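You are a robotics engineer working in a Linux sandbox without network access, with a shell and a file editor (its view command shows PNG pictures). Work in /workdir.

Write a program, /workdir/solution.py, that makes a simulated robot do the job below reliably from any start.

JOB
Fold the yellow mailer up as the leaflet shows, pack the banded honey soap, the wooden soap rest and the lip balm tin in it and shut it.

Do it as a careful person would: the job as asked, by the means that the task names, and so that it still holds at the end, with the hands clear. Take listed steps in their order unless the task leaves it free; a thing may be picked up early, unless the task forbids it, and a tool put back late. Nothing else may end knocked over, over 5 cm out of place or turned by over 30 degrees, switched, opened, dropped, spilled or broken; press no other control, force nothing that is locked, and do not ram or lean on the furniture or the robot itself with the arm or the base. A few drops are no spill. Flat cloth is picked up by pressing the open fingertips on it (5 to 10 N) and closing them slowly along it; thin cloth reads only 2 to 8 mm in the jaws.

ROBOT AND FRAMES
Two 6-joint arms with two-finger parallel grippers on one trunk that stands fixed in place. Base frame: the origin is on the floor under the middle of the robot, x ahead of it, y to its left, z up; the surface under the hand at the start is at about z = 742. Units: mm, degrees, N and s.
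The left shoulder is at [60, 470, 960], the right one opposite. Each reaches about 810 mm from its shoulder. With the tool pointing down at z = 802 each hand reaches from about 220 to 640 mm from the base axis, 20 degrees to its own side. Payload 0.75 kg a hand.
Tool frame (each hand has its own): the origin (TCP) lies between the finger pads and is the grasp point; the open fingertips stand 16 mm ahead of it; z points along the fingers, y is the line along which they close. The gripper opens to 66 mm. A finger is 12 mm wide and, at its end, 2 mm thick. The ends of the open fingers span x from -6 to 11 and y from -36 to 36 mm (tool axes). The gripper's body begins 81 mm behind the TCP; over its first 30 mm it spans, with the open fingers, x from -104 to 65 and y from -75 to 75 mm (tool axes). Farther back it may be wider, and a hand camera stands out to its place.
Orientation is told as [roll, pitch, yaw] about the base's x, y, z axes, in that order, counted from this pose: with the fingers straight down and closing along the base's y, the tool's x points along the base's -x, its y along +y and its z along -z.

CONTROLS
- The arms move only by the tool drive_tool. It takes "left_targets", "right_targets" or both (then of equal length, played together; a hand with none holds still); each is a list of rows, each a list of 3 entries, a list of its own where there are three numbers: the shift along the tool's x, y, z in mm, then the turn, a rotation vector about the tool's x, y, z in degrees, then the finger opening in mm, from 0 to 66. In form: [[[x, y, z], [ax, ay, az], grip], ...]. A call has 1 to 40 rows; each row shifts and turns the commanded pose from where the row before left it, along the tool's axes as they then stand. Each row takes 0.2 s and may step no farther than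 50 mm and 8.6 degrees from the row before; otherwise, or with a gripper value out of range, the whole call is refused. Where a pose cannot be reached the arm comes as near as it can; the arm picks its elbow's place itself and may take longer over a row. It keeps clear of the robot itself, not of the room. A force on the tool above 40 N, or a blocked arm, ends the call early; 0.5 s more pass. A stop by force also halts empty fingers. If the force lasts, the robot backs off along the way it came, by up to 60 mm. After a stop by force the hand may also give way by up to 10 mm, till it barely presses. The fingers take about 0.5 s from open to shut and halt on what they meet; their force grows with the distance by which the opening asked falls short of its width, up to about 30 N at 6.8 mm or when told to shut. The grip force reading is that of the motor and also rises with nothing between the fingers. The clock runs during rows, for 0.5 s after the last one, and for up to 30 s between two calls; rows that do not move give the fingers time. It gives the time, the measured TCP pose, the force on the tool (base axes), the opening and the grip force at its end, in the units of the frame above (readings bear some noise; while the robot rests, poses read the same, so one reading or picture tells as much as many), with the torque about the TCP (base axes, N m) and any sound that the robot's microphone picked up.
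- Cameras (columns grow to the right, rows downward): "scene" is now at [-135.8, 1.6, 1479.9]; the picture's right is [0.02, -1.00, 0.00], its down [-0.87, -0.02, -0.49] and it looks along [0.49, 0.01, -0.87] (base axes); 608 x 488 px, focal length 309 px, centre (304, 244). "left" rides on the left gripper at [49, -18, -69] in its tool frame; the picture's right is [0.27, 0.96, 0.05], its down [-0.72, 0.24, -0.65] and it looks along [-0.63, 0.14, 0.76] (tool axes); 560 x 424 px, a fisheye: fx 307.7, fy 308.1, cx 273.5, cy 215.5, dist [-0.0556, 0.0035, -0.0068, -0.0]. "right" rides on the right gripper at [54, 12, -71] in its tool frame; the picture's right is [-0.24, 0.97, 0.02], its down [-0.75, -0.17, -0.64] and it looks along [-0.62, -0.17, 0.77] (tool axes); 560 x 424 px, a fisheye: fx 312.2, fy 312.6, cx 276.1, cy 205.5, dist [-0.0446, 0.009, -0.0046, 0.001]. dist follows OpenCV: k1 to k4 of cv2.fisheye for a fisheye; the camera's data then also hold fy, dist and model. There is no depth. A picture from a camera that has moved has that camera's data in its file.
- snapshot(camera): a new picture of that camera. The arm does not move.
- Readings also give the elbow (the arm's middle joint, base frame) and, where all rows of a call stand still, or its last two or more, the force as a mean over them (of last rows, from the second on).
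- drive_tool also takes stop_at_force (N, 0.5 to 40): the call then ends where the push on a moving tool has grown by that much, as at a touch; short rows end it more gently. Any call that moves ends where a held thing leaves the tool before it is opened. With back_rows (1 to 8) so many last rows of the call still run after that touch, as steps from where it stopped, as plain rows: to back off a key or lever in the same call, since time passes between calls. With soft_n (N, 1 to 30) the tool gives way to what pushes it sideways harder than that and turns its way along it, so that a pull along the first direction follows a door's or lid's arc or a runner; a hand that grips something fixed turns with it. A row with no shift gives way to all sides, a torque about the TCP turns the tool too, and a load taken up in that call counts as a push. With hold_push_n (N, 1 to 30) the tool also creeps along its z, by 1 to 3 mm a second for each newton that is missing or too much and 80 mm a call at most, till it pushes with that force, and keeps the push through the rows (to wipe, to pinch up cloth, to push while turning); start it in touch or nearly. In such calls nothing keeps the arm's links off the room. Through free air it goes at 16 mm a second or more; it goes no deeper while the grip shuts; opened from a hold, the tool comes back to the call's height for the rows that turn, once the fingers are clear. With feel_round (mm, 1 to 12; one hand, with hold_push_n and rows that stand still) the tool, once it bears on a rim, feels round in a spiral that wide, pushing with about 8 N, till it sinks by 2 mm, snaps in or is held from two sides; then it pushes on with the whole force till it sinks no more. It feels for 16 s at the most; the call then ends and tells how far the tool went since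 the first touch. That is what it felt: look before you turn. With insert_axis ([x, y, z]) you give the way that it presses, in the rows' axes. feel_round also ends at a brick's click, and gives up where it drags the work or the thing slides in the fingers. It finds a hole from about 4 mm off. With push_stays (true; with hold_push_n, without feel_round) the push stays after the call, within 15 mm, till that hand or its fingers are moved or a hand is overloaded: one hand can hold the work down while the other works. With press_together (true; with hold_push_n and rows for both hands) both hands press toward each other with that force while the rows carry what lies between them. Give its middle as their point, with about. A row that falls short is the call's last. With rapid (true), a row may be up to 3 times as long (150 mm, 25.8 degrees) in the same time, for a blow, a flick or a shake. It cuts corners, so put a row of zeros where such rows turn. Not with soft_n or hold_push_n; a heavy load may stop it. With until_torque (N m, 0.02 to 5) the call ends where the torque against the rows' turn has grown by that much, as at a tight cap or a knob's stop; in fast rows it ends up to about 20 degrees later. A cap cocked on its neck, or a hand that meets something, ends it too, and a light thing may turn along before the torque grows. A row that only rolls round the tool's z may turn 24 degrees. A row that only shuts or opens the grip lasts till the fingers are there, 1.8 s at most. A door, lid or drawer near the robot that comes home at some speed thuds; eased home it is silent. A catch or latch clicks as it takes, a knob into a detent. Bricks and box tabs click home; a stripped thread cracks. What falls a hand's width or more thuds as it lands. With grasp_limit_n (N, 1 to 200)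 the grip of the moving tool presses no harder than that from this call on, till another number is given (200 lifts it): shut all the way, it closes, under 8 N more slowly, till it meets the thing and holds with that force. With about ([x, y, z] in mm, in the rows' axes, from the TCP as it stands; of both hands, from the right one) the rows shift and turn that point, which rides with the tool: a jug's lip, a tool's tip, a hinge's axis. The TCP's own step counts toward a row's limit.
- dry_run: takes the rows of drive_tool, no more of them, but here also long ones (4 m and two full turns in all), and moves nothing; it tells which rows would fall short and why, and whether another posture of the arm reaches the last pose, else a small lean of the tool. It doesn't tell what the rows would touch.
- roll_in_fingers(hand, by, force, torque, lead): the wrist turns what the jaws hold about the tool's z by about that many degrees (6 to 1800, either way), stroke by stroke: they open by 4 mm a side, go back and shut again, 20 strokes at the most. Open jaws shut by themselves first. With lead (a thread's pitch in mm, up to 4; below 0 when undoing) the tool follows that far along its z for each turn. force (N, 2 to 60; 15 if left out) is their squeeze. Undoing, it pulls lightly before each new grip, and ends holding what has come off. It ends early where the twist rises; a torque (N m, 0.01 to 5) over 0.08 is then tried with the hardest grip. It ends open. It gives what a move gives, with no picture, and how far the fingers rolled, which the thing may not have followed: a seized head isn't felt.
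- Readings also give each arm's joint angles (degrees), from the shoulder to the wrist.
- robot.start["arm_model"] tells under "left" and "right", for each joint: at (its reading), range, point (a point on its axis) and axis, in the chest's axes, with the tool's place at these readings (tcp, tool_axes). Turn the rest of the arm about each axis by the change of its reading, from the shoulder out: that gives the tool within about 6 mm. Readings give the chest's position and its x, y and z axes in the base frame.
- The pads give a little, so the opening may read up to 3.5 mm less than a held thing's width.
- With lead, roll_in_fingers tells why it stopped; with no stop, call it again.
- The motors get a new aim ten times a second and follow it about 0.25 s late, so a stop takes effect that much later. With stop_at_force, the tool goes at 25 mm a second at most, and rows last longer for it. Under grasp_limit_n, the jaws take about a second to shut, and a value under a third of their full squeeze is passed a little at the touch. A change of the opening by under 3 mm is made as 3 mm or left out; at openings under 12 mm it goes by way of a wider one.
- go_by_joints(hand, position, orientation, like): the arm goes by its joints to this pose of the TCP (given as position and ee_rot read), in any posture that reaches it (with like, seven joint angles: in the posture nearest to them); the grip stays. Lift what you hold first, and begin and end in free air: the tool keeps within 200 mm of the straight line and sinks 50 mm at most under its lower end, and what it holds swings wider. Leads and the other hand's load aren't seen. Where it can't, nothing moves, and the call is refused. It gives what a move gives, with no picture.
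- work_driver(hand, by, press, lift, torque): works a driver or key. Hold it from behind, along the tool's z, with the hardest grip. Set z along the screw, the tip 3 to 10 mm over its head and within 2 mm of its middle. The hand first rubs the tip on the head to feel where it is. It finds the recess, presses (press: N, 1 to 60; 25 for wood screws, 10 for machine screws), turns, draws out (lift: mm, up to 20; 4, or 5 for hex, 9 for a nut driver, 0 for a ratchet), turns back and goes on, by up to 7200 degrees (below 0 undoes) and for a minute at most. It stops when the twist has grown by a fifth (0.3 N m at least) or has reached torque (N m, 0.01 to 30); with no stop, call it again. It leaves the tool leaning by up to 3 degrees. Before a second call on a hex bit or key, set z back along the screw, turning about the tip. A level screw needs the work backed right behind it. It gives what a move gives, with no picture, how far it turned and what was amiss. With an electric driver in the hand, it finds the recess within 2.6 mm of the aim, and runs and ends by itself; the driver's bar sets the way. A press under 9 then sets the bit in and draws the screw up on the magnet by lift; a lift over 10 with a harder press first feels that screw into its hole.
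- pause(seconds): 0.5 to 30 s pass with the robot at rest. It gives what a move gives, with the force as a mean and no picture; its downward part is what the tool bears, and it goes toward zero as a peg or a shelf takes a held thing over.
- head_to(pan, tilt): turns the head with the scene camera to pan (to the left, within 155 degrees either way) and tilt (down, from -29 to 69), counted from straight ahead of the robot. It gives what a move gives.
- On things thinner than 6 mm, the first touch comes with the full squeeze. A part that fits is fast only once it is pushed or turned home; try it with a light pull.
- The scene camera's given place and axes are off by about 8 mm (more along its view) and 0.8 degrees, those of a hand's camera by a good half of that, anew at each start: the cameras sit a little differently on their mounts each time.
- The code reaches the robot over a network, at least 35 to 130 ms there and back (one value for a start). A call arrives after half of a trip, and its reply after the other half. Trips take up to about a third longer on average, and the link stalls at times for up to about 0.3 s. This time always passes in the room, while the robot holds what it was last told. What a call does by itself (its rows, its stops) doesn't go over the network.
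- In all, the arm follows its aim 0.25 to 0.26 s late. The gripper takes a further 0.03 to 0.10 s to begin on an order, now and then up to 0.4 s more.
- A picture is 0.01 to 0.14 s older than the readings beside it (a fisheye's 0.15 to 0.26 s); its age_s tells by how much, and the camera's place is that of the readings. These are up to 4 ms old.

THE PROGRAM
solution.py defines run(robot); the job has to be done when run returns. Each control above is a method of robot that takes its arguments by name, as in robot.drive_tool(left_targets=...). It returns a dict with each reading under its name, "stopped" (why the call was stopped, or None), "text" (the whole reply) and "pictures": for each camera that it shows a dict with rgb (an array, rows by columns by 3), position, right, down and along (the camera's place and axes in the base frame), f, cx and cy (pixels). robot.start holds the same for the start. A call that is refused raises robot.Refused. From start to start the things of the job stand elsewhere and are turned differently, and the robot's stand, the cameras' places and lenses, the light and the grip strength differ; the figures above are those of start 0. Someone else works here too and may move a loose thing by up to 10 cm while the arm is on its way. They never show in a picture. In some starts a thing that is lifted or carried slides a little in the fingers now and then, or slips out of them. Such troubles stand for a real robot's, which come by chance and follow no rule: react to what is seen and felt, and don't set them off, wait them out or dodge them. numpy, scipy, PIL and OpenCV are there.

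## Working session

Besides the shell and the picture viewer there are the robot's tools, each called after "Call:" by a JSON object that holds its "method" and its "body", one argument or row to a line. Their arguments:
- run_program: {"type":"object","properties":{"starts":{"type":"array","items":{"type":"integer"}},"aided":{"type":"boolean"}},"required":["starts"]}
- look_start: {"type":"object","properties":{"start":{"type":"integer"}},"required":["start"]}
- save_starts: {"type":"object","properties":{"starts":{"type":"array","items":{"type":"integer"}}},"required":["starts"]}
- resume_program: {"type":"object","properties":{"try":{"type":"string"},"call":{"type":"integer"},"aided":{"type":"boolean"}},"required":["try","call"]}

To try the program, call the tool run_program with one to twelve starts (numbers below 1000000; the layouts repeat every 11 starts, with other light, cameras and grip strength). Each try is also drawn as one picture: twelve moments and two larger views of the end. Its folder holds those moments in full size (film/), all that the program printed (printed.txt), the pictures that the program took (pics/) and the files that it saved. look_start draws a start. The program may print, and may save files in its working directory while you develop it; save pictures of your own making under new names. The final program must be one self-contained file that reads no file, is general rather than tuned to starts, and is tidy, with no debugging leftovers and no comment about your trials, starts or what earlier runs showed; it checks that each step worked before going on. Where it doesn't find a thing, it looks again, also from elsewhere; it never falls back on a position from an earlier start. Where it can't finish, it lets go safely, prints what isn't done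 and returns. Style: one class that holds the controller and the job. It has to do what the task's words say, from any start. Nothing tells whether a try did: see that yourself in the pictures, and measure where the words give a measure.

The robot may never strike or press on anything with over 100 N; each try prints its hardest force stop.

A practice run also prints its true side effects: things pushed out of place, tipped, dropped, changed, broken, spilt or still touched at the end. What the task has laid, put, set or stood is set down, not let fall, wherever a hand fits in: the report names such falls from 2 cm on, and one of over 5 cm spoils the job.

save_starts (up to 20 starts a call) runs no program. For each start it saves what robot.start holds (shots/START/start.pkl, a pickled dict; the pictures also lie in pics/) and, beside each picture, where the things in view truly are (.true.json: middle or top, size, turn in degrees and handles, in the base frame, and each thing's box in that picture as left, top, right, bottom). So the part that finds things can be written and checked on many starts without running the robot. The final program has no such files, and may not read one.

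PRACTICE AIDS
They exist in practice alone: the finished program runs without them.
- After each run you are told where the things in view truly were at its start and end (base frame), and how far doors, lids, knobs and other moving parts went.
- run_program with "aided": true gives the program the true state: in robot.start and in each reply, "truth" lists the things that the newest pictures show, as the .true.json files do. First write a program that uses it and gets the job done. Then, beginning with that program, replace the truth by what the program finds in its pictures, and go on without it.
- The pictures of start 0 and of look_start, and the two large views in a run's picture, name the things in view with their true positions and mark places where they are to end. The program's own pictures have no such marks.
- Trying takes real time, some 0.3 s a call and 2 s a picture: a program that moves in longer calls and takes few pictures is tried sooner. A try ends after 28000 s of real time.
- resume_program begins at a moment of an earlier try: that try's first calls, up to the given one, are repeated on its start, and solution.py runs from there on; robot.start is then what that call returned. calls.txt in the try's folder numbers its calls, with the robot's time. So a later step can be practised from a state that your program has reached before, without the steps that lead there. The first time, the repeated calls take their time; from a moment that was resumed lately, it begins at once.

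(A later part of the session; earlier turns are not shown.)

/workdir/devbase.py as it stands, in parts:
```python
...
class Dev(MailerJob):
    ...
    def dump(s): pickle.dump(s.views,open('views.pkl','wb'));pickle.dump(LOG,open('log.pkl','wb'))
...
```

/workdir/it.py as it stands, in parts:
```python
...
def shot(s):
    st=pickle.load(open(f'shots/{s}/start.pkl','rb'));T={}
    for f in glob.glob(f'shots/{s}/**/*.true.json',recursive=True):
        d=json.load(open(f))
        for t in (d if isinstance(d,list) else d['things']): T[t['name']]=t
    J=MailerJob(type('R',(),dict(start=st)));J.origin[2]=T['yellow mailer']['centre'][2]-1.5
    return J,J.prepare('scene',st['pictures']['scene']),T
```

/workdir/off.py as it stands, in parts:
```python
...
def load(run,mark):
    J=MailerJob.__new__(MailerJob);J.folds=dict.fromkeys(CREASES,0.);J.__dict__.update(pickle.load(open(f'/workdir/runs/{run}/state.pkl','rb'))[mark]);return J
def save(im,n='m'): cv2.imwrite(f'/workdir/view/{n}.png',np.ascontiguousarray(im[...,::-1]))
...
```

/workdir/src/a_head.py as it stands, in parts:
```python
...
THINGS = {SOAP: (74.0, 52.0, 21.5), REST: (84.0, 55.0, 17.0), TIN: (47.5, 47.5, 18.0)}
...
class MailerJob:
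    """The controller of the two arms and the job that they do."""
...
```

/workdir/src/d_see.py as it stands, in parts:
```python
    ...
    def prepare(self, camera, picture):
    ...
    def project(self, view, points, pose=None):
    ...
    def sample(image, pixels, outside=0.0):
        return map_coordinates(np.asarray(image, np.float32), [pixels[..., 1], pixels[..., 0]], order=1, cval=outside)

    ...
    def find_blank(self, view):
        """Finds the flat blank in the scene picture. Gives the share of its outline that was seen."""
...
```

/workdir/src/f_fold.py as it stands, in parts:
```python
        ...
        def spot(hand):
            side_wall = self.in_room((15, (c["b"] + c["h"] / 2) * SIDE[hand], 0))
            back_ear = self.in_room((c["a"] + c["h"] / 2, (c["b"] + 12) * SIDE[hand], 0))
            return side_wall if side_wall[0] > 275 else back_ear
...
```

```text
truly, at the start (base frame, mm): yellow mailer middle [359.0, 95.0, 743.0], turned -140.0 degrees; banded honey soap middle [340.0, 411.0, 752.0], turned -4.0 degrees; yellow mailer inside top [361.0, 92.0, 744.0], turned -140.0 degrees; wooden soap rest middle [499.0, -246.0, 750.0], turned -101.0 degrees; lip balm tin middle [368.0, -230.0, 750.0], turned -104.0 degrees; yellow mailer left front ear middle [390.0, 235.0, 743.0], turned to -0.0 degrees (shut 90.0, open 0.0); yellow mailer left outer wall middle [453.0, 176.0, 743.0], turned to -0.0 degrees (shut 90.0, open 0.0); yellow mailer front wall middle [302.0, 162.0, 743.0], turned to 0.0 degrees (shut 90.0, open 0.0); yellow mailer left wall top middle [480.0, 199.0, 743.0], turned to 0.0 degrees (shut 90.0, open 0.0); yellow mailer right back ear middle [327.0, -44.0, 743.0], turned to 0.0 degrees (shut 90.0, open 0.0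); yellow mailer right lid wing middle [392.0, -106.0, 743.0], turned to 0.0 degrees (shut 90.0, open 0.0); yellow mailer left inner wall middle [506.0, 221.0, 743.0], turned to 0.0 degrees (shut 90.0, open 0.0); yellow mailer left back ear middle [502.0, 104.0, 743.0], turned to 0.0 degrees (shut 90.0, open 0.0); yellow mailer back wall middle [416.0, 29.0, 743.0], turned to -0.0 degrees (shut 90.0, open 0.0); yellow mailer right wall top middle [237.0, -8.0, 743.0], turned to -0.0 degrees (shut 90.0, open 0.0); yellow mailer right outer wall middle [264.0, 15.0, 743.0], turned to -0.0 degrees (shut 90.0, open 0.0)
truly, at the end (base frame, mm): yellow mailer middle [372.0, -2.0, 743.0], turned -89.0 degrees; yellow mailer left wall top middle [371.0, 88.0, 806.0], turned to 90.4 degrees (shut 90.0, open 0.0); yellow mailer right wall top middle [373.0, -92.0, 806.0], turned to 93.3 degrees (shut 90.0, open 0.0); yellow mailer left outer wall middle [371.0, 92.0, 775.0], turned to 89.6 degrees (shut 90.0, open 0.0); yellow mailer right outer wall middle [373.0, -95.0, 775.0], turned to 89.6 degrees (shut 90.0, open 0.0); yellow mailer left inner wall middle [371.0, 84.0, 775.0], turned to 88.9 degrees (shut 90.0, open 0.0); yellow mailer right inner wall middle [373.0, -88.0, 774.0], turned to 86.0 degrees (shut 90.0, open 0.0); yellow mailer lid middle [373.0, -2.0, 803.0], turned to 91.5 degrees (shut 90.0, open 0.0); yellow mailer front wall middle [316.0, -2.0, 774.0], turned to 89.5 degrees (shut 90.0, open 0.0); surface cleaner bottle middle [373.0, 606.0, 854.0], turned 84.0 degrees; kitchen roll middle [685.0, -407.0, 856.0], turned -75.0 degrees; mailer leaflet middle [658.0, 461.0, 874.0], turned -78.0 degrees
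truly, parts that move: yellow mailer left front ear turns from 90 (shut) to 0 (open) degrees: -0 at the start, -74.3 to 172 on the way, 89.5 at the end; yellow mailer left outer wall turns from 90 (shut) to 0 (open) degrees: -0 at the start, -2.6 to 90.5 on the way, 89.6 at the end; yellow mailer front wall turns from 90 (shut) to 0 (open) degrees: 0 at the start, -23.4 to 161.4 on the way, 89.5 at the end; yellow mailer left wall top turns from 90 (shut) to 0 (open) degrees: 0 at the start, 0 to 98.9 on the way, 90.4 at the end; yellow mailer right back ear turns from 90 (shut) to 0 (open) degrees: 0 at the start, 0 to 172 on the way, 89.5 at the end; yellow mailer right lid wing turns from 90 (shut) to 0 (open) degrees: 0 at the start, 0 to 166.9 on the way, 98.1 at the end; yellow mailer left inner wall turns from 90 (shut) to 0 (open) degrees: 0 at the start, 0 to 109.5 on the way, 88.9 at the end; yellow mailer left back ear turns from 90 (shut) to 0 (open) degrees: 0 at the start, -0.2 to 172 on the way, 89.5 at the end
Not right yet after drawing the blank into place.
Not right yet after drawing the blank into place.
Not right yet after drawing the blank into place.
Not right yet after folding the front wall.

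start 127: the program ran to its end; ended at 155 s after 91 calls; force stops 0; side effects: none; picture: runs/075_start127/film.png
truly, at the start (base frame, mm): yellow mailer middle [333.0, 129.0, 747.0], turned -94.0 degrees; banded honey soap middle [392.0, 418.0, 756.0], turned 119.0 degrees; yellow mailer inside top [337.0, 128.0, 748.0], turned -94.0 degrees; wooden soap rest middle [506.0, -208.0, 754.0], turned 25.0 degrees; lip balm tin middle [343.0, -194.0, 754.0], turned -85.0 degrees; yellow mailer left outer wall middle [342.0, 258.0, 747.0], turned to -0.0 degrees (shut 90.0, open 0.0); yellow mailer left wall top middle [344.0, 290.0, 747.0], turned to 0.0 degrees (shut 90.0, open 0.0); yellow mailer left back ear middle [425.0, 244.0, 747.0], turned to 0.0 degrees (shut 90.0, open 0.0); yellow mailer right inner wall middle [320.0, -64.0, 747.0], turned to 0.0 degrees (shut 90.0, open 0.0); yellow mailer left inner wall middle [346.0, 322.0, 747.0], turned to 0.0 degrees (shut 90.0, open 0.0); yellow mailer left front ear middle [257.0, 255.0, 747.0], turned to -0.0 degrees (shut 90.0, open 0.0); yellow mailer right wall top middle [322.0, -33.0, 747.0], turned to 0.0 degrees (shut 90.0, open 0.0); yellow mailer back wall middle [418.0, 123.0, 747.0], turned to -0.0 degrees (shut 90.0, open 0.0); yellow mailer right outer wall middle [325.0, 0.0, 747.0], turned to -0.0 degrees (shut 90.0, open 0.0); yellow mailer front wall middle [248.0, 134.0, 747.0], turned to 0.0 degrees (shut 90.0, open 0.0); yellow mailer left lid wing middle [510.0, 227.0, 747.0], turned to 0.0 degrees (shut 90.0, open 0.0)
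truly, at the end (base frame, mm): yellow mailer middle [333.0, 128.0, 747.0], turned -94.0 degrees; banded honey soap middle [392.0, 418.0, 756.0], turned 119.0 degrees; yellow mailer inside top [337.0, 128.0, 748.0], turned -94.0 degrees; wooden soap rest middle [506.0, -208.0, 754.0], turned 25.0 degrees; lip balm tin middle [343.0, -194.0, 754.0], turned -85.0 degrees; yellow mailer left inner wall middle [346.0, 321.0, 747.0], turned to -0.0 degrees (shut 90.0, open 0.0); yellow mailer left wall top middle [344.0, 290.0, 747.0], turned to 0.4 degrees (shut 90.0, open 0.0); yellow mailer right inner wall middle [320.0, -65.0, 747.0], turned to 0.0 degrees (shut 90.0, open 0.0); yellow mailer left outer wall middle [341.0, 257.0, 747.0], turned to 0.0 degrees (shut 90.0, open 0.0); yellow mailer right wall top middle [322.0, -33.0, 747.0], turned to 0.1 degrees (shut 90.0, open 0.0); yellow mailer left front ear middle [257.0, 255.0, 747.0], turned to 0.0 degrees (shut 90.0, open 0.0); yellow mailer left back ear middle [425.0, 244.0, 747.0], turned to 0.0 degrees (shut 90.0, open 0.0); yellow mailer right outer wall middle [324.0, -1.0, 747.0], turned to 0.0 degrees (shut 90.0, open 0.0); yellow mailer right back ear middle [409.0, 2.0, 747.0], turned to 0.0 degrees (shut 90.0, open 0.0); yellow mailer right front ear middle [241.0, 13.0, 747.0], turned to 0.0 degrees (shut 90.0, open 0.0); yellow mailer left lid wing middle [509.0, 227.0, 747.0], turned to 0.0 degrees (shut 90.0, open 0.0)
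truly, parts that move: yellow mailer left outer wall turns from 90 (shut) to 0 (open) degrees: -0 at the start, -0 to -0 on the way, 0 at the end; yellow mailer left wall top turns from 90 (shut) to 0 (open) degrees: 0 at the start, 0 to 0.4 on the way, 0.4 at the end; yellow mailer left back ear turns from 90 (shut) to 0 (open) degrees: 0 at the start, 0 to 0 on the way, 0 at the end; yellow mailer right inner wall turns from 90 (shut) to 0 (open) degrees: 0 at the start, 0 to 0 on the way, 0 at the end; yellow mailer left inner wall turns from 90 (shut) to 0 (open) degrees: 0 at the start, 0 to 0 on the way, -0 at the end; yellow mailer left front ear turns from 90 (shut) to 0 (open) degrees: -0 at the start, -0 to -0 on the way, 0 at the end; yellow mailer right wall top turns from 90 (shut) to 0 (open) degrees: 0 at the start, 0 to 0.1 on the way, 0.1 at the end; yellow mailer back wall turns from 90 (shut) to 0 (open) degrees: -0 at the start, -0 to -0 on the way, -0 at the end
Stopped: the lip balm tin was not found. Not done: lay the blank out, raise the back wall, raise the front wall, fold in the right back ear, fold in the right front ear, fold in the left back ear, fold in the left front ear, raise the right side, raise the left side, lock the left side, lock the right side, pack the banded honey soap, pack the wooden soap rest, pack the lip balm tin, fold the left wing, fold the right wing, fold the tuck flap, shut the lid.
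```

```bash
cd /workdir
cat > chk.py <<'E'
import sys,glob
from PIL import Image,ImageDraw
R=sorted(d for a in sys.argv[1:] for d in glob.glob(f'runs/{a}*'))
n=6;rows=(len(R)+n-1)//n
W=Image.new('RGB',(280*min(n,len(R)),440*rows))
for k,d in enumerate(R):
    sc=sorted(glob.glob(d+'/pics/*_scene.png'))
    extra=open(d+'/printed.txt').read().count('after shutting the lid')
    for r,f in enumerate((sc[-3-3*extra],sc[-1])): W.paste(Image.open(f).convert('RGB').crop((250,185,390,295)).resize((280,220),Image.LANCZOS),(280*(k%n),440*(k//n)+220*r))
    ImageDraw.Draw(W).text((280*(k%n)+3,440*(k//n)+3),d[5:],fill=(255,0,0))
W.save('view/m.png')
E
python3 chk.py 075; ls runs/075_start127/pics | grep png | tr '\n' ' '; cat mont.py | head -30; cat vt.py | head -40; cat it.py
```

```text
000_left.png 000_right.png 000_scene.png 005_scene.png 021_scene.png 023_left.png 026_left.png 028_left.png 031_left.png 033_left.png 036_left.png 039_left.png 043_right.png 046_right.png 049_right.png 052_right.png 054_right.png 057_right.png 060_right.png 062_scene.png 064_scene.png 066_left.png 067_right.png 071_scene.png 074_scene.png 077_scene.png 080_scene.png 082_scene.png 084_left.png 085_right.png 089_scene.png 092_scene.png 095_scene.png 098_scene.png import sys
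from PIL import Image, ImageDraw
def mont(files,out,cols=3,scale=1.0,rot=False,crop=None):
    ims=[]
    for f in files:
        im=Image.open(f).convert('RGB')
        if crop: im=im.crop(crop)
        if rot and 'scene' not in f: im=im.rotate(180)
        im=im.resize((int(im.width*scale),int(im.height*scale)),Image.LANCZOS)
        ImageDraw.Draw(im).text((3,3),'/'.join(f.split('/')[-3:]).replace('pics/',''),fill=(255,0,0))
        ims.append(im)
    w=max(i.width for i in ims);h=max(i.height for i in ims)
    W=Image.new('RGB',(w*min(cols,len(ims)),h*((len(ims)+cols-1)//cols)))
    for k,im in enumerate(ims): W.paste(im,((k%cols)*w,(k//cols)*h))
    W.save(out)
if __name__=='__main__':
    import argparse
    a=argparse.ArgumentParser();a.add_argument('files',nargs='+');a.add_argument('-o',default='view/m.png');a.add_argument('-c',type=int,default=3);a.add_argument('-s',type=float,default=1);a.add_argument('-r',action='store_true');a.add_argument('--crop',type=int,nargs=4)
    a=a.parse_args();mont(a.files,a.o,a.c,a.s,a.r,a.crop)
from off import *
import time
from multiprocessing import Pool
ab=lambda n:''.join(w[0] for w in n.split()) if n!='lid' else n
W=['front wall','back wall'];EARS=[f'{s} {e} ear' for s in HANDS for e in('front','back')]
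SID=[f'{s} {e}' for s in HANDS for e in('outer wall','wall top')];LID=['lid','tuck flap','left lid wing','right lid wing']
def groups(run):
    G={}
    for v in pickle.load(open(f'runs/{run}/views.pkl','rb')):
        if 'group' in v: G.setdefault(v['group'],[]).append(v)
    return G
def redo(J,v):
    J.read_joints=lambda h:v['joints'][h];w=J.prepare('scene',v);return dict(w,**{k:v[k] for k in('camera','joints','seat','opening')})
def draw(J,vs):
    out=[]
    for v in vs:
        st=np.r_[J.origin[:2],J.yaw,[J.folds[n] for n in CREASES]];_,px,_,sh,fr=J.edges(v,J.frames(st));k=4 if v['camera']=='scene' else 2
        im=cv2.resize(v['rgb'],None,fx=k,fy=k,interpolation=cv2.INTER_CUBIC)
        for p,f in zip(px[sh],fr[sh]): cv2.circle(im,tuple(np.round((p+.5)*k-.5).astype(int).tolist()),1,(255,0,0) if f else (0,0,255),-1)
        c=np.clip((px.mean(0)*k).astype(int),300,np.array(im.shape[1::-1])-300);im=im[c[1]-300:c[1]+300,c[0]-280:c[0]+280];out.append(im if k==4 else im[::-1,::-1])
    return np.hstack(out)
def test(run,show=()):
    J=load(run,'0');J.model=J.make_model();G=groups(run);o=f'## {run}\n';ims=[];E=[];prev=dict(J.folds)
    for g,vs in G.items():
        v=vs[0];k=v['step'];T=v['truth'];tf={n:T[n]['now'] for n in CREASES if n in T}
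        J.origin,J.yaw=v['state']['origin'].copy(),v['state']['yaw'];J.folds=dict(v['state']['folds'])
        worked=v['worked'];J.loose=set(v['loose'])
        if v['toff'] is None or v['state']['zero']['left'][3]!=J.zero['left'][3]: continue
        if show and g not in show: continue
        vs=[redo(J,x) for x in vs];t=time.time();n=J.interpret(vs,worked);t=time.time()-t
        m=T['yellow mailer'];e=J.origin-m['centre']-v['toff'][0];ey=J.yaw-m['yaw']-90-v['toff'][1]
        E.append([*e[:2],ey,t]);x=(f"({e[0]:.1f} {e[1]:.1f} y{ey:.1f})" if max(abs(e[0]),abs(e[1]),2*abs(ey))>2.5 else '')+' '.join(f'{ab(c)}{J.folds[c]:.0f}/{tf[c]:.0f}' for c in tf if abs(J.folds[c]-tf[c])>(2.5 if c in W else 6))+(f' n{n:.2f}' if n<.7 else '')
        if x: o+=f'{k}/{g} {x}; '
        if g in show: ims.append(draw(J,vs))
    if ims: save(np.vstack([np.pad(i,((0,0),(0,1680-i.shape[1]),(0,0))) for i in ims]))
    return o+f'\n mean {np.mean(E,0)} sd {np.std(E,0)}'
if __name__=='__main__':
    if sys.argv[-1].isdigit(): print(test(sys.argv[1],list(map(int,sys.argv[2:]))))
    else: print(*Pool(2).map(test,sys.argv[1:]),sep='\n')
from off import *
import json
def shot(s):
    st=pickle.load(open(f'shots/{s}/start.pkl','rb'));T={}
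    for f in glob.glob(f'shots/{s}/**/*.true.json',recursive=True):
        d=json.load(open(f))
        for t in (d if isinstance(d,list) else d['things']): T[t['name']]=t
    J=MailerJob(type('R',(),dict(start=st)));J.origin[2]=T['yellow mailer']['centre'][2]-1.5
    return J,J.prepare('scene',st['pictures']['scene']),T
```

View /workdir/view/m.png

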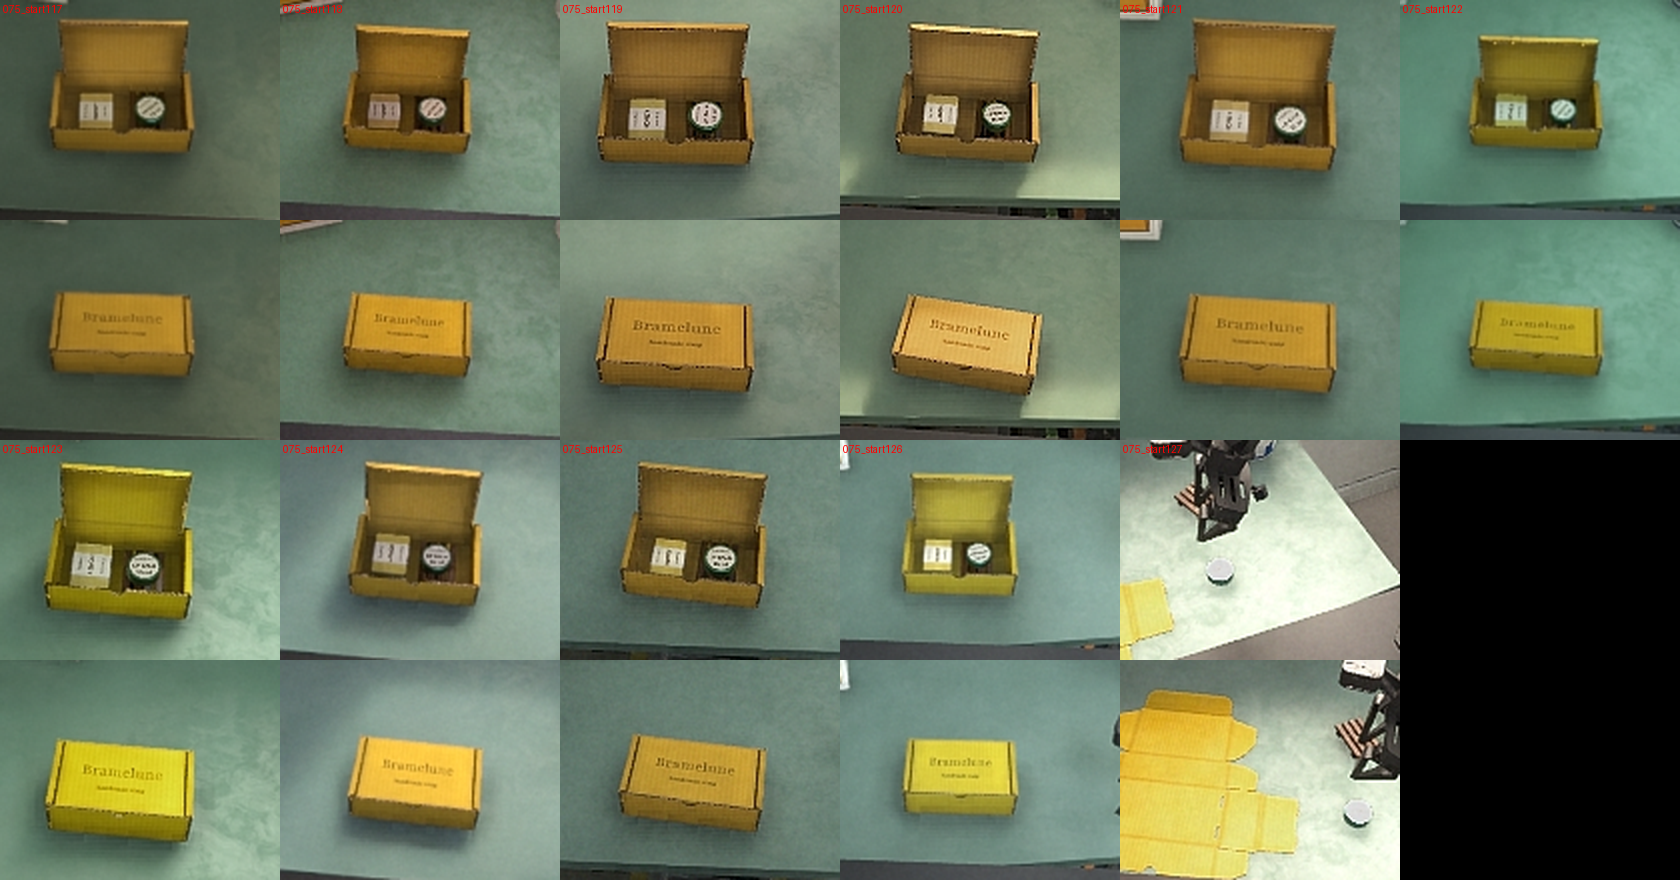

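```bash
cd /workdir && P=runs/075_start127/pics; python3 mont.py $P/064_scene.png $P/067_right.png $P/066_left.png $P/060_right.png $P/046_right.png $P/043_right.png -c 3 -r -s 0.9; cat off.py; cat $P/067_right.json; ls shots | wc -l; ls shots/0 shots/0/*
```

```text
"""offline helpers: J = job object with a saved state"""
import pickle,glob,numpy as np,cv2
np.set_printoptions(precision=1,suppress=True,linewidth=200)
exec(''.join(open(f).read() for f in sorted(glob.glob('/workdir/src/*.py'))))
exec(open('/workdir/hull.py').read())
def load(run,mark):
    J=MailerJob.__new__(MailerJob);J.folds=dict.fromkeys(CREASES,0.);J.__dict__.update(pickle.load(open(f'/workdir/runs/{run}/state.pkl','rb'))[mark]);return J
def save(im,n='m'): cv2.imwrite(f'/workdir/view/{n}.png',np.ascontiguousarray(im[...,::-1]))
def chk(J,h,st,grip=0,folds=None,tag='',lim=8):
    q=J.joints_for(h,st['tip'],st['axes']);w=st['tip']-st['axes'][:,2]*216
    print(tag,h[0],'str %.0f'%J.stretch(h,st['tip'],st['axes']),'wx %.0f'%w[0],'q',q[3:].round().astype(int),near(J,h,st['tip'],st['axes'],st.get('grip',grip),folds,lim))
import sys
class Dry(MailerJob):
    """plays steps with perfect tracking and reports environment / joint / hand-hand trouble"""
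    def __init__(s,X=380,Y=0,size=(212,114,61),z=735,yaw=0,folds={},show=False):
        st=pickle.load(open('/workdir/shots/0/start.pkl','rb'));MailerJob.__init__(s,type('R',(),dict(start=st)))
        s.origin=np.array([X,Y,z],float);s.size=np.array(size,float);s.yaw=yaw;s.touches=[0];s.folds.update(folds);s.show=show
        for h in HANDS: s.aim[h]=s.command[h]=s.joints_for(h,np.array([320,300*SIDE[h]+.8*Y,z+150.]),s.attitude(h,0,0,-60))
        s.aims={h:[] for h in HANDS};print('##',X,Y,size)
    def read_joints(s,h): return s.aim[h] if hasattr(s,'aims') else MailerJob.read_joints(s,h)
    def motor_aim(s,h): s.aims[h].append(s.aim[h]);return MailerJob.motor_aim(s,h)
    def locate(s,*a,**k): pass
    def settle(s,*a,**k): pass
    def dwell(s,*a,**k): pass
    def move_both(s,st,step=30.,free=False,**o):
        f=sys._getframe(1)
        while f.f_code.co_name=='move': f=f.f_back
        s.aims={h:[s.aim[h]] for h in HANDS};P={h:s.plan(h,p,step) for h,p in st.items()};w={}
        def low(k,v,lim):
            if v<lim: w[k]=min(w.get(k,1e9),round(v))
        n=max(map(len,P.values()))
        for k in range(n):
            S={}
            for h in HANDS:
                A=s.aims[h];q=A[min(k+1,len(A)-1)];g=P[h][min(k,len(P[h])-1)][1] if h in P else s.grip[h]
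                p,R=s.forward(h,q);S[h]=(p+R@TIP,R,g)
                if h not in P: continue
                m=np.minimum(q-JOINT_LOW,JOINT_HIGH-q);low(f'{h[0]} q{m.argmin()+1}lim',m.min(),3);low(h[0]+' q5',q[4],14);low(h[0]+' jump',-np.abs(q-A[min(k,len(A)-1)]).max(),-22)
                b=S[h][0]-110*R[:,2]
                if b[2]<900: low(h[0]+' keepout',b[0],245)
                for nm,C in cloud(s,h,*S[h]).items():
                    if nm[0]!='f': low(f'{h[0]} {nm}/table',C[:,2].min()-s.origin[2],24)
                    low(f'{h[0]} {nm}/plat',np.hypot(np.maximum(C[:,0]-170,0),np.maximum(np.abs(C[:,2]-815)-20,0)).min(),12)
            if k%2==0 or k==n-1: d=apart(s,S['left'],S['right']);low(f'hands {d[1]}/{d[2]}',d[0],14)
        for h in P: s.grip[h]=P[h][-1][1]
        if w or s.show: print(f.f_code.co_name,f.f_lineno-f.f_code.co_firstlineno,n,w,*[(s.in_mailer(s.aimed(h)[0]).round(),s.aim[h].round(),near(s,h,*s.aimed(h),s.grip[h])) for h in P if s.show])
CASES=[(380,0,(212,114,61)),(380,100,(186,113,54)),(390,100,(210,99,58))]
class Rec(Dry):
    """records the stations' end poses of a step"""
    def __init__(s,*a,**k):
        import io,contextlib
        with contextlib.redirect_stdout(io.StringIO()): Dry.__init__(s,*a,**k)
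        s.rec={h:[] for h in HANDS}
    def move_both(s,st,step=30.,free=False,**o):
        for h,P in st.items():
            for p in P:
                s.grip[h]=s.plan(h,[p],step)[-1][1];s.rec[h].append((*s.aimed(h),s.grip[h],s.aim[h]))
def card_gap(J,h,tip,axes,grip,folds=None,skip=('base',)):
    best=(99,'','');PP=J.panels(folds)
    for k,P in cloud(J,h,tip,axes,grip).items():
        Q=J.in_mailer(P)
        if k[0]!='f': best=min(best,(Q[:,2].min()-5,k,'table'))
        for n,(C,nn) in PP.items():
            if n in skip: continue
            m=(np.abs((Q-C[0])@nn)<best[0]+2)&(Q>C.min(0)-best[0]-2).all(1)&(Q<C.max(0)+best[0]+2).all(1)
            if m.any(): best=min(best,(poly_dist(Q[m],C,nn).min(),k,n))
    return (round(best[0]),)+best[1:]
def best_hold(step,cands,folds,hfolds=None,top=6):
    """step(J,hand); candidates (u,v,att); worst clearance over CASES and both hands"""
    S=[]
    for c in CASES:
        for h in HANDS:
            R=Rec(*c,folds=folds);step(R,h)
            S.append((R,OTHER[h],cKDTree(np.vstack([np.vstack(list(cloud(R,h,*r[:3]).values()))[::2] for r in R.rec[h]]))))
    out=[]
    for u,v,att in cands:
        w=(99,)
        for R,h,T in S:
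            st=R.at(h,(u,v,4),att);q=R.joints_for(h,st['tip'],st['axes'])
            d=T.query(np.vstack(list(cloud(R,h,st['tip'],st['axes'],0).values()))[::2],distance_upper_bound=60)[0].min()
            w=min(w,(round(min(d,60)*.7),'hands'),card_gap(R,h,st['tip'],st['axes'],0,hfolds),(round(abs(q[4])),'q5'),(round(175-abs(q[5])),'q6'))
            if len(out)>=top and w[0]<sorted(out)[-top][0][0]: break
        out.append((w,u,v,att))
    for o in sorted(out)[::-1][:top]: print(o)
{"position": [307.5, -225.6, 962.3], "right": [-0.8714, 0.4352, 0.2263], "down": [0.3741, 0.2913, 0.8805], "along": [0.3172, 0.8519, -0.4166], "f": 294.8, "cx": 285.0, "cy": 204.2, "fy": 295.2, "dist": [-0.0506, 0.0153, -0.0082, -0.0009], "model": "fisheye", "age_s": 0.23}40
shots/0/start.pkl

shots/0:
pics
start.pkl

shots/0/pics:
000_left.json
000_left.png
000_left.true.json
000_right.json
000_right.png
000_right.true.json
000_scene.json
000_scene.png
000_scene.true.json
```

View /workdir/view/m.png

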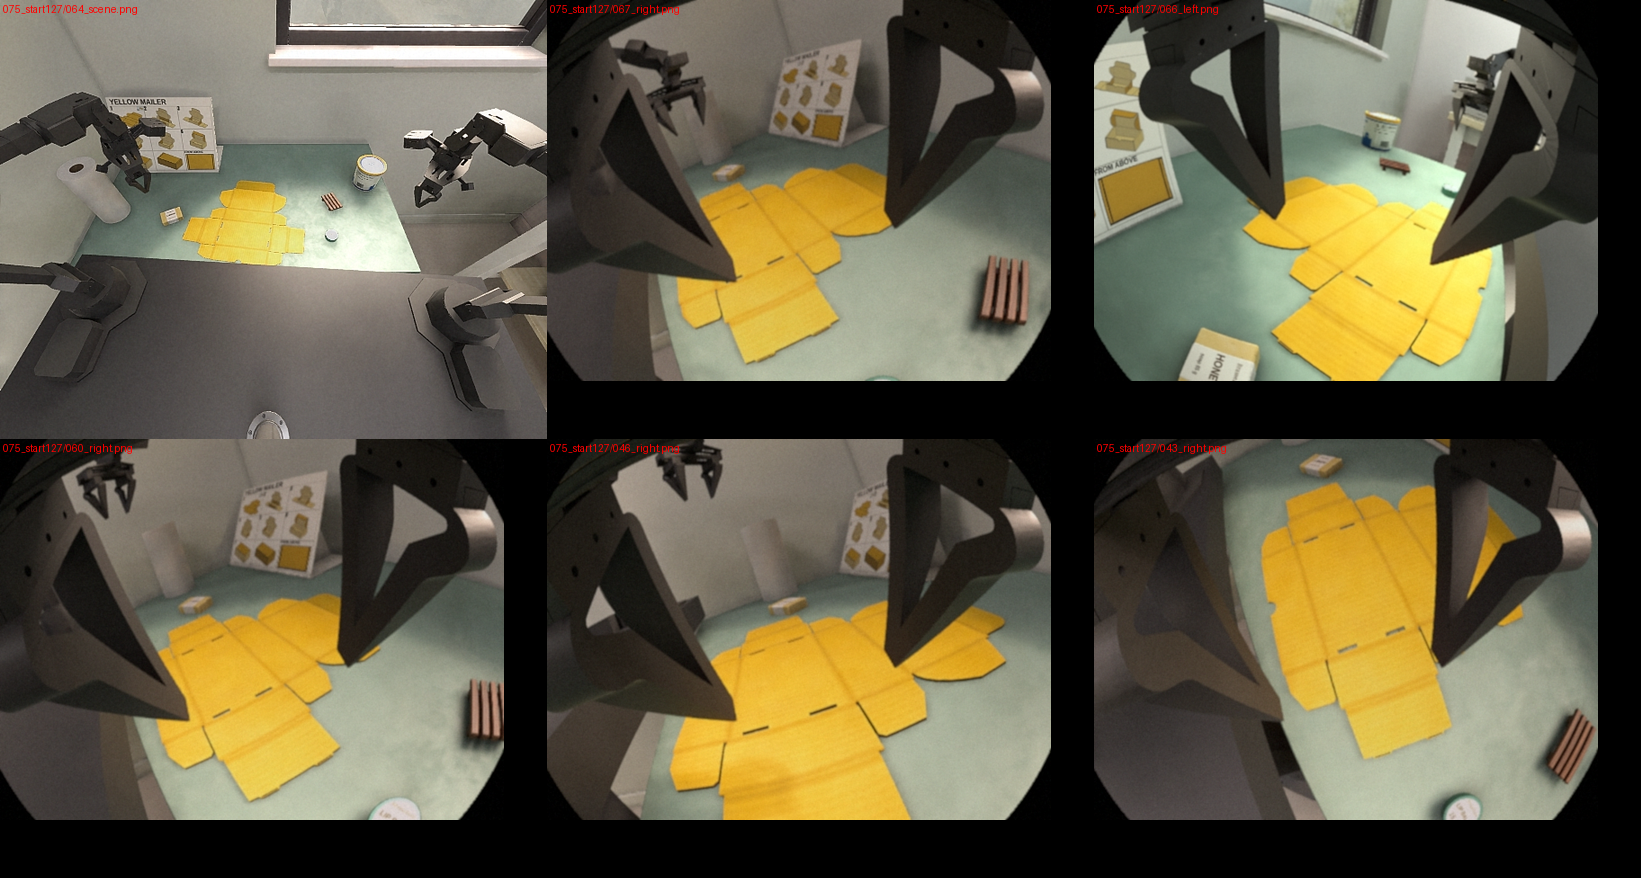

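Call:
{"method": "save_starts", "body": {
  "starts": [127,1001,1002,1003,1004,1005,1006,1007,1008,1009,1010,1011,1012,1013,1014,1015,1016,1017,1018,1019]
}}

```text
shots/127: start.pkl, pics/000_scene.true.json, pics/000_right.true.json, pics/000_left.true.json
shots/1001: start.pkl, pics/000_scene.true.json, pics/000_right.true.json, pics/000_left.true.json
shots/1002: start.pkl, pics/000_scene.true.json, pics/000_right.true.json, pics/000_left.true.json
shots/1003: start.pkl, pics/000_scene.true.json, pics/000_right.true.json, pics/000_left.true.json
shots/1004: start.pkl, pics/000_scene.true.json, pics/000_right.true.json, pics/000_left.true.json
shots/1005: start.pkl, pics/000_scene.true.json, pics/000_right.true.json, pics/000_left.true.json
shots/1006: start.pkl, pics/000_scene.true.json, pics/000_right.true.json, pics/000_left.true.json
shots/1007: start.pkl, pics/000_scene.true.json, pics/000_right.true.json, pics/000_left.true.json
shots/1008: start.pkl, pics/000_scene.true.json, pics/000_right.true.json, pics/000_left.true.json
shots/1009: start.pkl, pics/000_scene.true.json, pics/000_right.true.json, pics/000_left.true.json
shots/1010: start.pkl, pics/000_scene.true.json, pics/000_right.true.json, pics/000_left.true.json
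shots/1011: start.pkl, pics/000_scene.true.json, pics/000_right.true.json, pics/000_left.true.json
shots/1012: start.pkl, pics/000_scene.true.json, pics/000_right.true.json, pics/000_left.true.json
shots/1013: start.pkl, pics/000_scene.true.json, pics/000_right.true.json, pics/000_left.true.json
shots/1014: start.pkl, pics/000_scene.true.json, pics/000_right.true.json, pics/000_left.true.json
shots/1015: start.pkl, pics/000_scene.true.json, pics/000_right.true.json, pics/000_left.true.json
shots/1016: start.pkl, pics/000_scene.true.json, pics/000_right.true.json, pics/000_left.true.json
shots/1017: start.pkl, pics/000_scene.true.json, pics/000_right.true.json, pics/000_left.true.json
shots/1018: start.pkl, pics/000_scene.true.json, pics/000_right.true.json, pics/000_left.true.json
shots/1019: start.pkl, pics/000_scene.true.json, pics/000_right.true.json, pics/000_left.true.json
```

Call:
{"method": "save_starts", "body": {
  "starts": [1020,1021,1022,1023,1024,1025,1026,1027,1028,1029,1030,1031,1032,1033,1034,1035,1036,1037,1038,1039]
}}

```text
shots/1020: start.pkl, pics/000_scene.true.json, pics/000_right.true.json, pics/000_left.true.json
shots/1021: start.pkl, pics/000_scene.true.json, pics/000_right.true.json, pics/000_left.true.json
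shots/1022: start.pkl, pics/000_scene.true.json, pics/000_right.true.json, pics/000_left.true.json
shots/1023: start.pkl, pics/000_scene.true.json, pics/000_right.true.json, pics/000_left.true.json
shots/1024: start.pkl, pics/000_scene.true.json, pics/000_right.true.json, pics/000_left.true.json
shots/1025: start.pkl, pics/000_scene.true.json, pics/000_right.true.json, pics/000_left.true.json
shots/1026: start.pkl, pics/000_scene.true.json, pics/000_right.true.json, pics/000_left.true.json
shots/1027: start.pkl, pics/000_scene.true.json, pics/000_right.true.json, pics/000_left.true.json
shots/1028: start.pkl, pics/000_scene.true.json, pics/000_right.true.json, pics/000_left.true.json
shots/1029: start.pkl, pics/000_scene.true.json, pics/000_right.true.json, pics/000_left.true.json
shots/1030: start.pkl, pics/000_scene.true.json, pics/000_right.true.json, pics/000_left.true.json
shots/1031: start.pkl, pics/000_scene.true.json, pics/000_right.true.json, pics/000_left.true.json
shots/1032: start.pkl, pics/000_scene.true.json, pics/000_right.true.json, pics/000_left.true.json
shots/1033: start.pkl, pics/000_scene.true.json, pics/000_right.true.json, pics/000_left.true.json
shots/1034: start.pkl, pics/000_scene.true.json, pics/000_right.true.json, pics/000_left.true.json
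shots/1035: start.pkl, pics/000_scene.true.json, pics/000_right.true.json, pics/000_left.true.json
shots/1036: start.pkl, pics/000_scene.true.json, pics/000_right.true.json, pics/000_left.true.json
shots/1037: start.pkl, pics/000_scene.true.json, pics/000_right.true.json, pics/000_left.true.json
shots/1038: start.pkl, pics/000_scene.true.json, pics/000_right.true.json, pics/000_left.true.json
shots/1039: start.pkl, pics/000_scene.true.json, pics/000_right.true.json, pics/000_left.true.json
```

Call:
{"method": "save_starts", "body": {
  "starts": [1040,1041,1042,1043,1044,1045,1046,1047,1048,1049,1050,1051,1052,1053,1054,1055,1056,1057,1058,1059]
}}

```text
shots/1040: start.pkl, pics/000_scene.true.json, pics/000_right.true.json, pics/000_left.true.json
shots/1041: start.pkl, pics/000_scene.true.json, pics/000_right.true.json, pics/000_left.true.json
shots/1042: start.pkl, pics/000_scene.true.json, pics/000_right.true.json, pics/000_left.true.json
shots/1043: start.pkl, pics/000_scene.true.json, pics/000_right.true.json, pics/000_left.true.json
shots/1044: start.pkl, pics/000_scene.true.json, pics/000_right.true.json, pics/000_left.true.json
shots/1045: start.pkl, pics/000_scene.true.json, pics/000_right.true.json, pics/000_left.true.json
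shots/1046: start.pkl, pics/000_scene.true.json, pics/000_right.true.json, pics/000_left.true.json
shots/1047: start.pkl, pics/000_scene.true.json, pics/000_right.true.json, pics/000_left.true.json
shots/1048: start.pkl, pics/000_scene.true.json, pics/000_right.true.json, pics/000_left.true.json
shots/1049: start.pkl, pics/000_scene.true.json, pics/000_right.true.json, pics/000_left.true.json
shots/1050: start.pkl, pics/000_scene.true.json, pics/000_right.true.json, pics/000_left.true.json
shots/1051: start.pkl, pics/000_scene.true.json, pics/000_right.true.json, pics/000_left.true.json
shots/1052: start.pkl, pics/000_scene.true.json, pics/000_right.true.json, pics/000_left.true.json
shots/1053: start.pkl, pics/000_scene.true.json, pics/000_right.true.json, pics/000_left.true.json
shots/1054: start.pkl, pics/000_scene.true.json, pics/000_right.true.json, pics/000_left.true.json
shots/1055: start.pkl, pics/000_scene.true.json, pics/000_right.true.json, pics/000_left.true.json
shots/1056: start.pkl, pics/000_scene.true.json, pics/000_right.true.json, pics/000_left.true.json
shots/1057: start.pkl, pics/000_scene.true.json, pics/000_right.true.json, pics/000_left.true.json
shots/1058: start.pkl, pics/000_scene.true.json, pics/000_right.true.json, pics/000_left.true.json
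shots/1059: start.pkl, pics/000_scene.true.json, pics/000_right.true.json, pics/000_left.true.json
```

Call:
{"method": "save_starts", "body": {
  "starts": [1060,1061,1062,1063,1064,1065,1066,1067,1068,1069,1070,1071,1072,1073,1074,1075,1076,1077,1078,1079]
}}

```text
shots/1060: start.pkl, pics/000_scene.true.json, pics/000_right.true.json, pics/000_left.true.json
shots/1061: start.pkl, pics/000_scene.true.json, pics/000_right.true.json, pics/000_left.true.json
shots/1062: start.pkl, pics/000_scene.true.json, pics/000_right.true.json, pics/000_left.true.json
shots/1063: start.pkl, pics/000_scene.true.json, pics/000_right.true.json, pics/000_left.true.json
shots/1064: start.pkl, pics/000_scene.true.json, pics/000_right.true.json, pics/000_left.true.json
shots/1065: start.pkl, pics/000_scene.true.json, pics/000_right.true.json, pics/000_left.true.json
shots/1066: start.pkl, pics/000_scene.true.json, pics/000_right.true.json, pics/000_left.true.json
shots/1067: start.pkl, pics/000_scene.true.json, pics/000_right.true.json, pics/000_left.true.json
shots/1068: start.pkl, pics/000_scene.true.json, pics/000_right.true.json, pics/000_left.true.json
shots/1069: start.pkl, pics/000_scene.true.json, pics/000_right.true.json, pics/000_left.true.json
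shots/1070: start.pkl, pics/000_scene.true.json, pics/000_right.true.json, pics/000_left.true.json
shots/1071: start.pkl, pics/000_scene.true.json, pics/000_right.true.json, pics/000_left.true.json
shots/1072: start.pkl, pics/000_scene.true.json, pics/000_right.true.json, pics/000_left.true.json
shots/1073: start.pkl, pics/000_scene.true.json, pics/000_right.true.json, pics/000_left.true.json
shots/1074: start.pkl, pics/000_scene.true.json, pics/000_right.true.json, pics/000_left.true.json
shots/1075: start.pkl, pics/000_scene.true.json, pics/000_right.true.json, pics/000_left.true.json
shots/1076: start.pkl, pics/000_scene.true.json, pics/000_right.true.json, pics/000_left.true.json
shots/1077: start.pkl, pics/000_scene.true.json, pics/000_right.true.json, pics/000_left.true.json
shots/1078: start.pkl, pics/000_scene.true.json, pics/000_right.true.json, pics/000_left.true.json
shots/1079: start.pkl, pics/000_scene.true.json, pics/000_right.true.json, pics/000_left.true.json
```

Call:
{"method": "save_starts", "body": {
  "starts": [1080,1081,1082,1083,1084,1085,1086,1087,1088,1089,1090,1091,1092,1093,1094,1095,1096,1097,1098,1099]
}}

```text
shots/1080: start.pkl, pics/000_scene.true.json, pics/000_right.true.json, pics/000_left.true.json
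shots/1081: start.pkl, pics/000_scene.true.json, pics/000_right.true.json, pics/000_left.true.json
shots/1082: start.pkl, pics/000_scene.true.json, pics/000_right.true.json, pics/000_left.true.json
shots/1083: start.pkl, pics/000_scene.true.json, pics/000_right.true.json, pics/000_left.true.json
shots/1084: start.pkl, pics/000_scene.true.json, pics/000_right.true.json, pics/000_left.true.json
shots/1085: start.pkl, pics/000_scene.true.json, pics/000_right.true.json, pics/000_left.true.json
shots/1086: start.pkl, pics/000_scene.true.json, pics/000_right.true.json, pics/000_left.true.json
shots/1087: start.pkl, pics/000_scene.true.json, pics/000_right.true.json, pics/000_left.true.json
shots/1088: start.pkl, pics/000_scene.true.json, pics/000_right.true.json, pics/000_left.true.json
shots/1089: start.pkl, pics/000_scene.true.json, pics/000_right.true.json, pics/000_left.true.json
shots/1090: start.pkl, pics/000_scene.true.json, pics/000_right.true.json, pics/000_left.true.json
shots/1091: start.pkl, pics/000_scene.true.json, pics/000_right.true.json, pics/000_left.true.json
shots/1092: start.pkl, pics/000_scene.true.json, pics/000_right.true.json, pics/000_left.true.json
shots/1093: start.pkl, pics/000_scene.true.json, pics/000_right.true.json, pics/000_left.true.json
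shots/1094: start.pkl, pics/000_scene.true.json, pics/000_right.true.json, pics/000_left.true.json
shots/1095: start.pkl, pics/000_scene.true.json, pics/000_right.true.json, pics/000_left.true.json
shots/1096: start.pkl, pics/000_scene.true.json, pics/000_right.true.json, pics/000_left.true.json
shots/1097: start.pkl, pics/000_scene.true.json, pics/000_right.true.json, pics/000_left.true.json
shots/1098: start.pkl, pics/000_scene.true.json, pics/000_right.true.json, pics/000_left.true.json
shots/1099: start.pkl, pics/000_scene.true.json, pics/000_right.true.json, pics/000_left.true.json
```

```bash
cd /workdir; nproc; cat > lt.py <<'E'
from it import *
import os
from multiprocessing import Pool
def one(s):
    J,v,T=shot(s)
    vis={t['name'] for t in (lambda d:d if isinstance(d,list) else d['things'])(json.load(open(f'shots/{s}/pics/000_scene.true.json')))}
    share=J.find_blank(v)
    x,y=np.mgrid[230:600:8.,-380:480:8.]
    px=J.project(v,np.stack([x,y,np.full_like(x,J.origin[2])],-1))
    g=J.sample(v['colour'][...,1],px);nc=J.sample(v['card'],px)<.5
    glare=np.percentile(g[nc],95)
    o={}
    for n in THINGS:
        t=J.spot(n,v)
        if n in vis:
            c=np.array(T[n]['centre'][:2]);o[n]=(t['score'],np.linalg.norm(t['place']-c))
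    return s,share,glare,o
if __name__=='__main__':
    S=sorted(map(int,os.listdir('shots')))
    R=Pool(2).map(one,S);pickle.dump(R,open('view/lt.pkl','wb'))
    print('glare',np.percentile([r[2] for r in R],[10,50,75,90,95,100]))
    for s,share,glare,o in sorted(R,key=lambda r:-r[2]):
        bad={n[-4:]:'%.2f/%d'%x for n,x in o.items() if x[0]<.53 or x[1]>45}
        if bad or glare>165 or share<.4: print(s,'%.2f %d'%(share,glare),bad)
E
time python3 lt.py
```

```text
2
glare [129.3 139.2 147.7 156.7 160.8 179.1]
1091 0.77 179 {}
1085 0.75 178 {}
37 0.94 176 {}
1023 0.83 173 {}
1026 1.00 172 {' tin': '0.52/5'}
1086 0.99 168 {}
1041 0.73 152 {' tin': '0.51/17'}
1055 0.84 150 {'rest': '0.42/10'}
1093 0.91 140 {'soap': '0.78/46'}
1027 0.92 138 {'rest': '0.41/8'}
1044 0.93 137 {'rest': '0.15/336'}
1030 0.61 135 {' tin': '0.49/19'}
1004 0.94 133 {'rest': '0.35/11'}
127 0.74 129 {' tin': '0.41/357'}
1024 0.93 129 {'rest': '0.49/5'}
1011 1.00 127 {'rest': '0.34/30'}
1087 0.85 121 {'rest': '0.29/771', ' tin': '0.47/6'}
1084 0.59 121 {' tin': '0.51/19'}
real	0m52.352s
user	1m39.063s
sys	0m0.610s
```

```bash
cd /workdir && python3 mont.py $(for s in 127 1087 1011 1004 1044 1027 1055 1030 1041 1091 1085 1084; do echo shots/$s/pics/000_scene.png; done) -c 4 --crop 130 100 480 290 -s 1.15
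```

```text
(no output)
```

View /workdir/view/m.png

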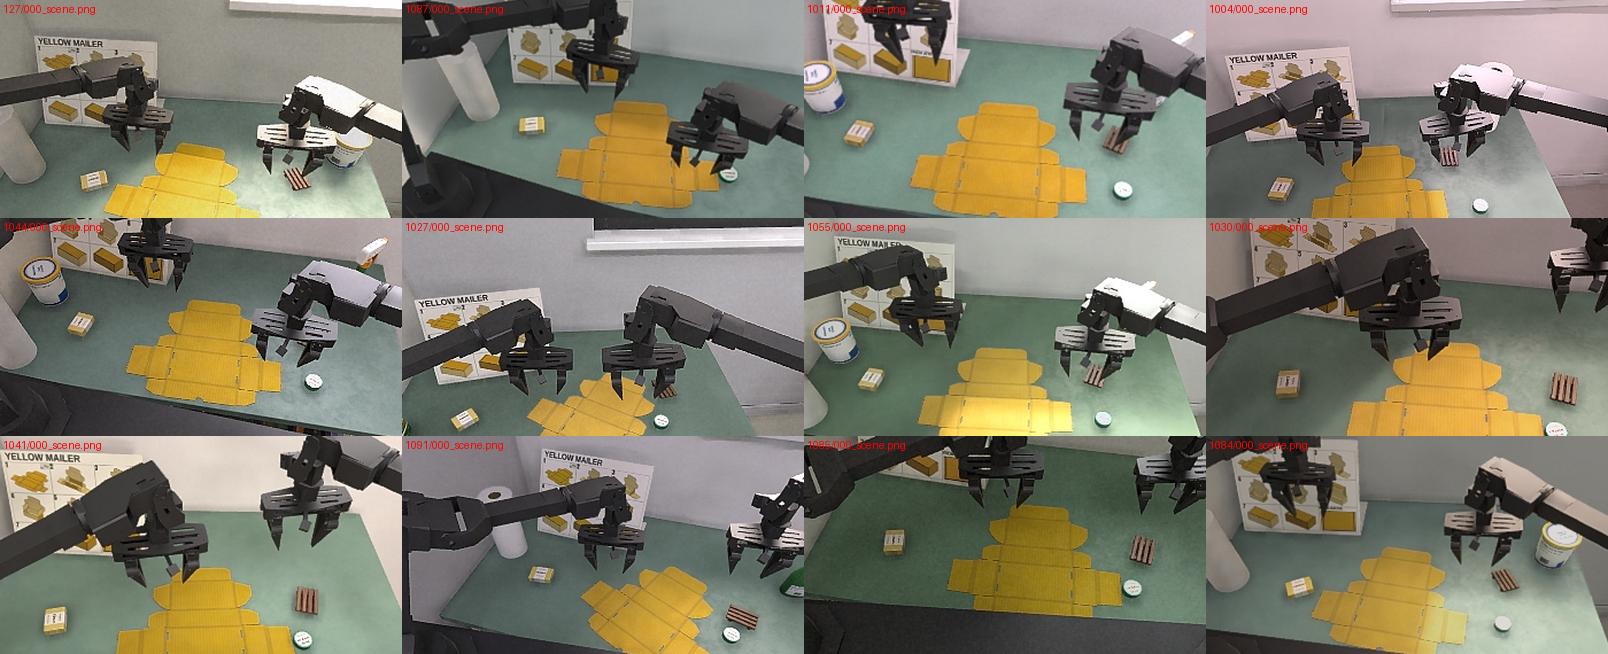

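```bash
cd /workdir && cat > pv.py <<'E'
from it import *
def pic(f,z):
    d=json.load(open(f[:-4]+'.json'));d['rgb']=np.ascontiguousarray(cv2.imread(f)[...,::-1])
    J=MailerJob(type('R',(),dict(start=ST)));J.origin[2]=z
    return J,J.prepare('scene',d)
ST=pickle.load(open('shots/0/start.pkl','rb'))
def masks(v):
    m=np.zeros_like(v['rgb']);m[v['clear']]=(60,60,160);m[v['mat']]=(0,140,0);m[v['card']]=(255,220,0);return m
E
ls runs/075_start120/pics | grep png | tail -32 | tr '\n' ' '; python3 - <<'E'
from pv import *
P='runs/075_start120/pics/';L=sorted(glob.glob(P+'*.png'))
F=[(f,732) for f in L[-15:-12]]+[('runs/075_start127/pics/064_scene.png',746)]
cols=[]
for f,z in F:
    J,v=pic(f,z);a,b=v['rgb'],masks(v)
    if 'scene' in f: a,b=[cv2.resize(i[130:342,180:460],(560,424)) for i in(a,b)]
    else: a,b=a[::-1,::-1],b[::-1,::-1]
    cols.append(np.vstack([a,b]))
save(cv2.resize(np.hstack(cols),None,fx=.7,fy=.7,interpolation=cv2.INTER_AREA))
E
grep -n go_by runs/075_start120/calls.txt
```

```text
553_right.png 557_scene.png 558_right.png 567_scene.png 568_left.png 569_right.png 573_scene.png 574_left.png 582_scene.png 583_left.png 584_right.png 588_scene.png 589_left.png 607_scene.png 608_left.png 609_right.png 611_scene.png 612_left.png 613_right.png 619_scene.png 620_left.png 639_scene.png 640_left.png 641_right.png 643_scene.png 644_left.png 645_right.png 649_scene.png 650_left.png 668_scene.png 669_left.png 670_right.png 406:406 930.4 s go_by_joints
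411:411 954.8 s go_by_joints
```

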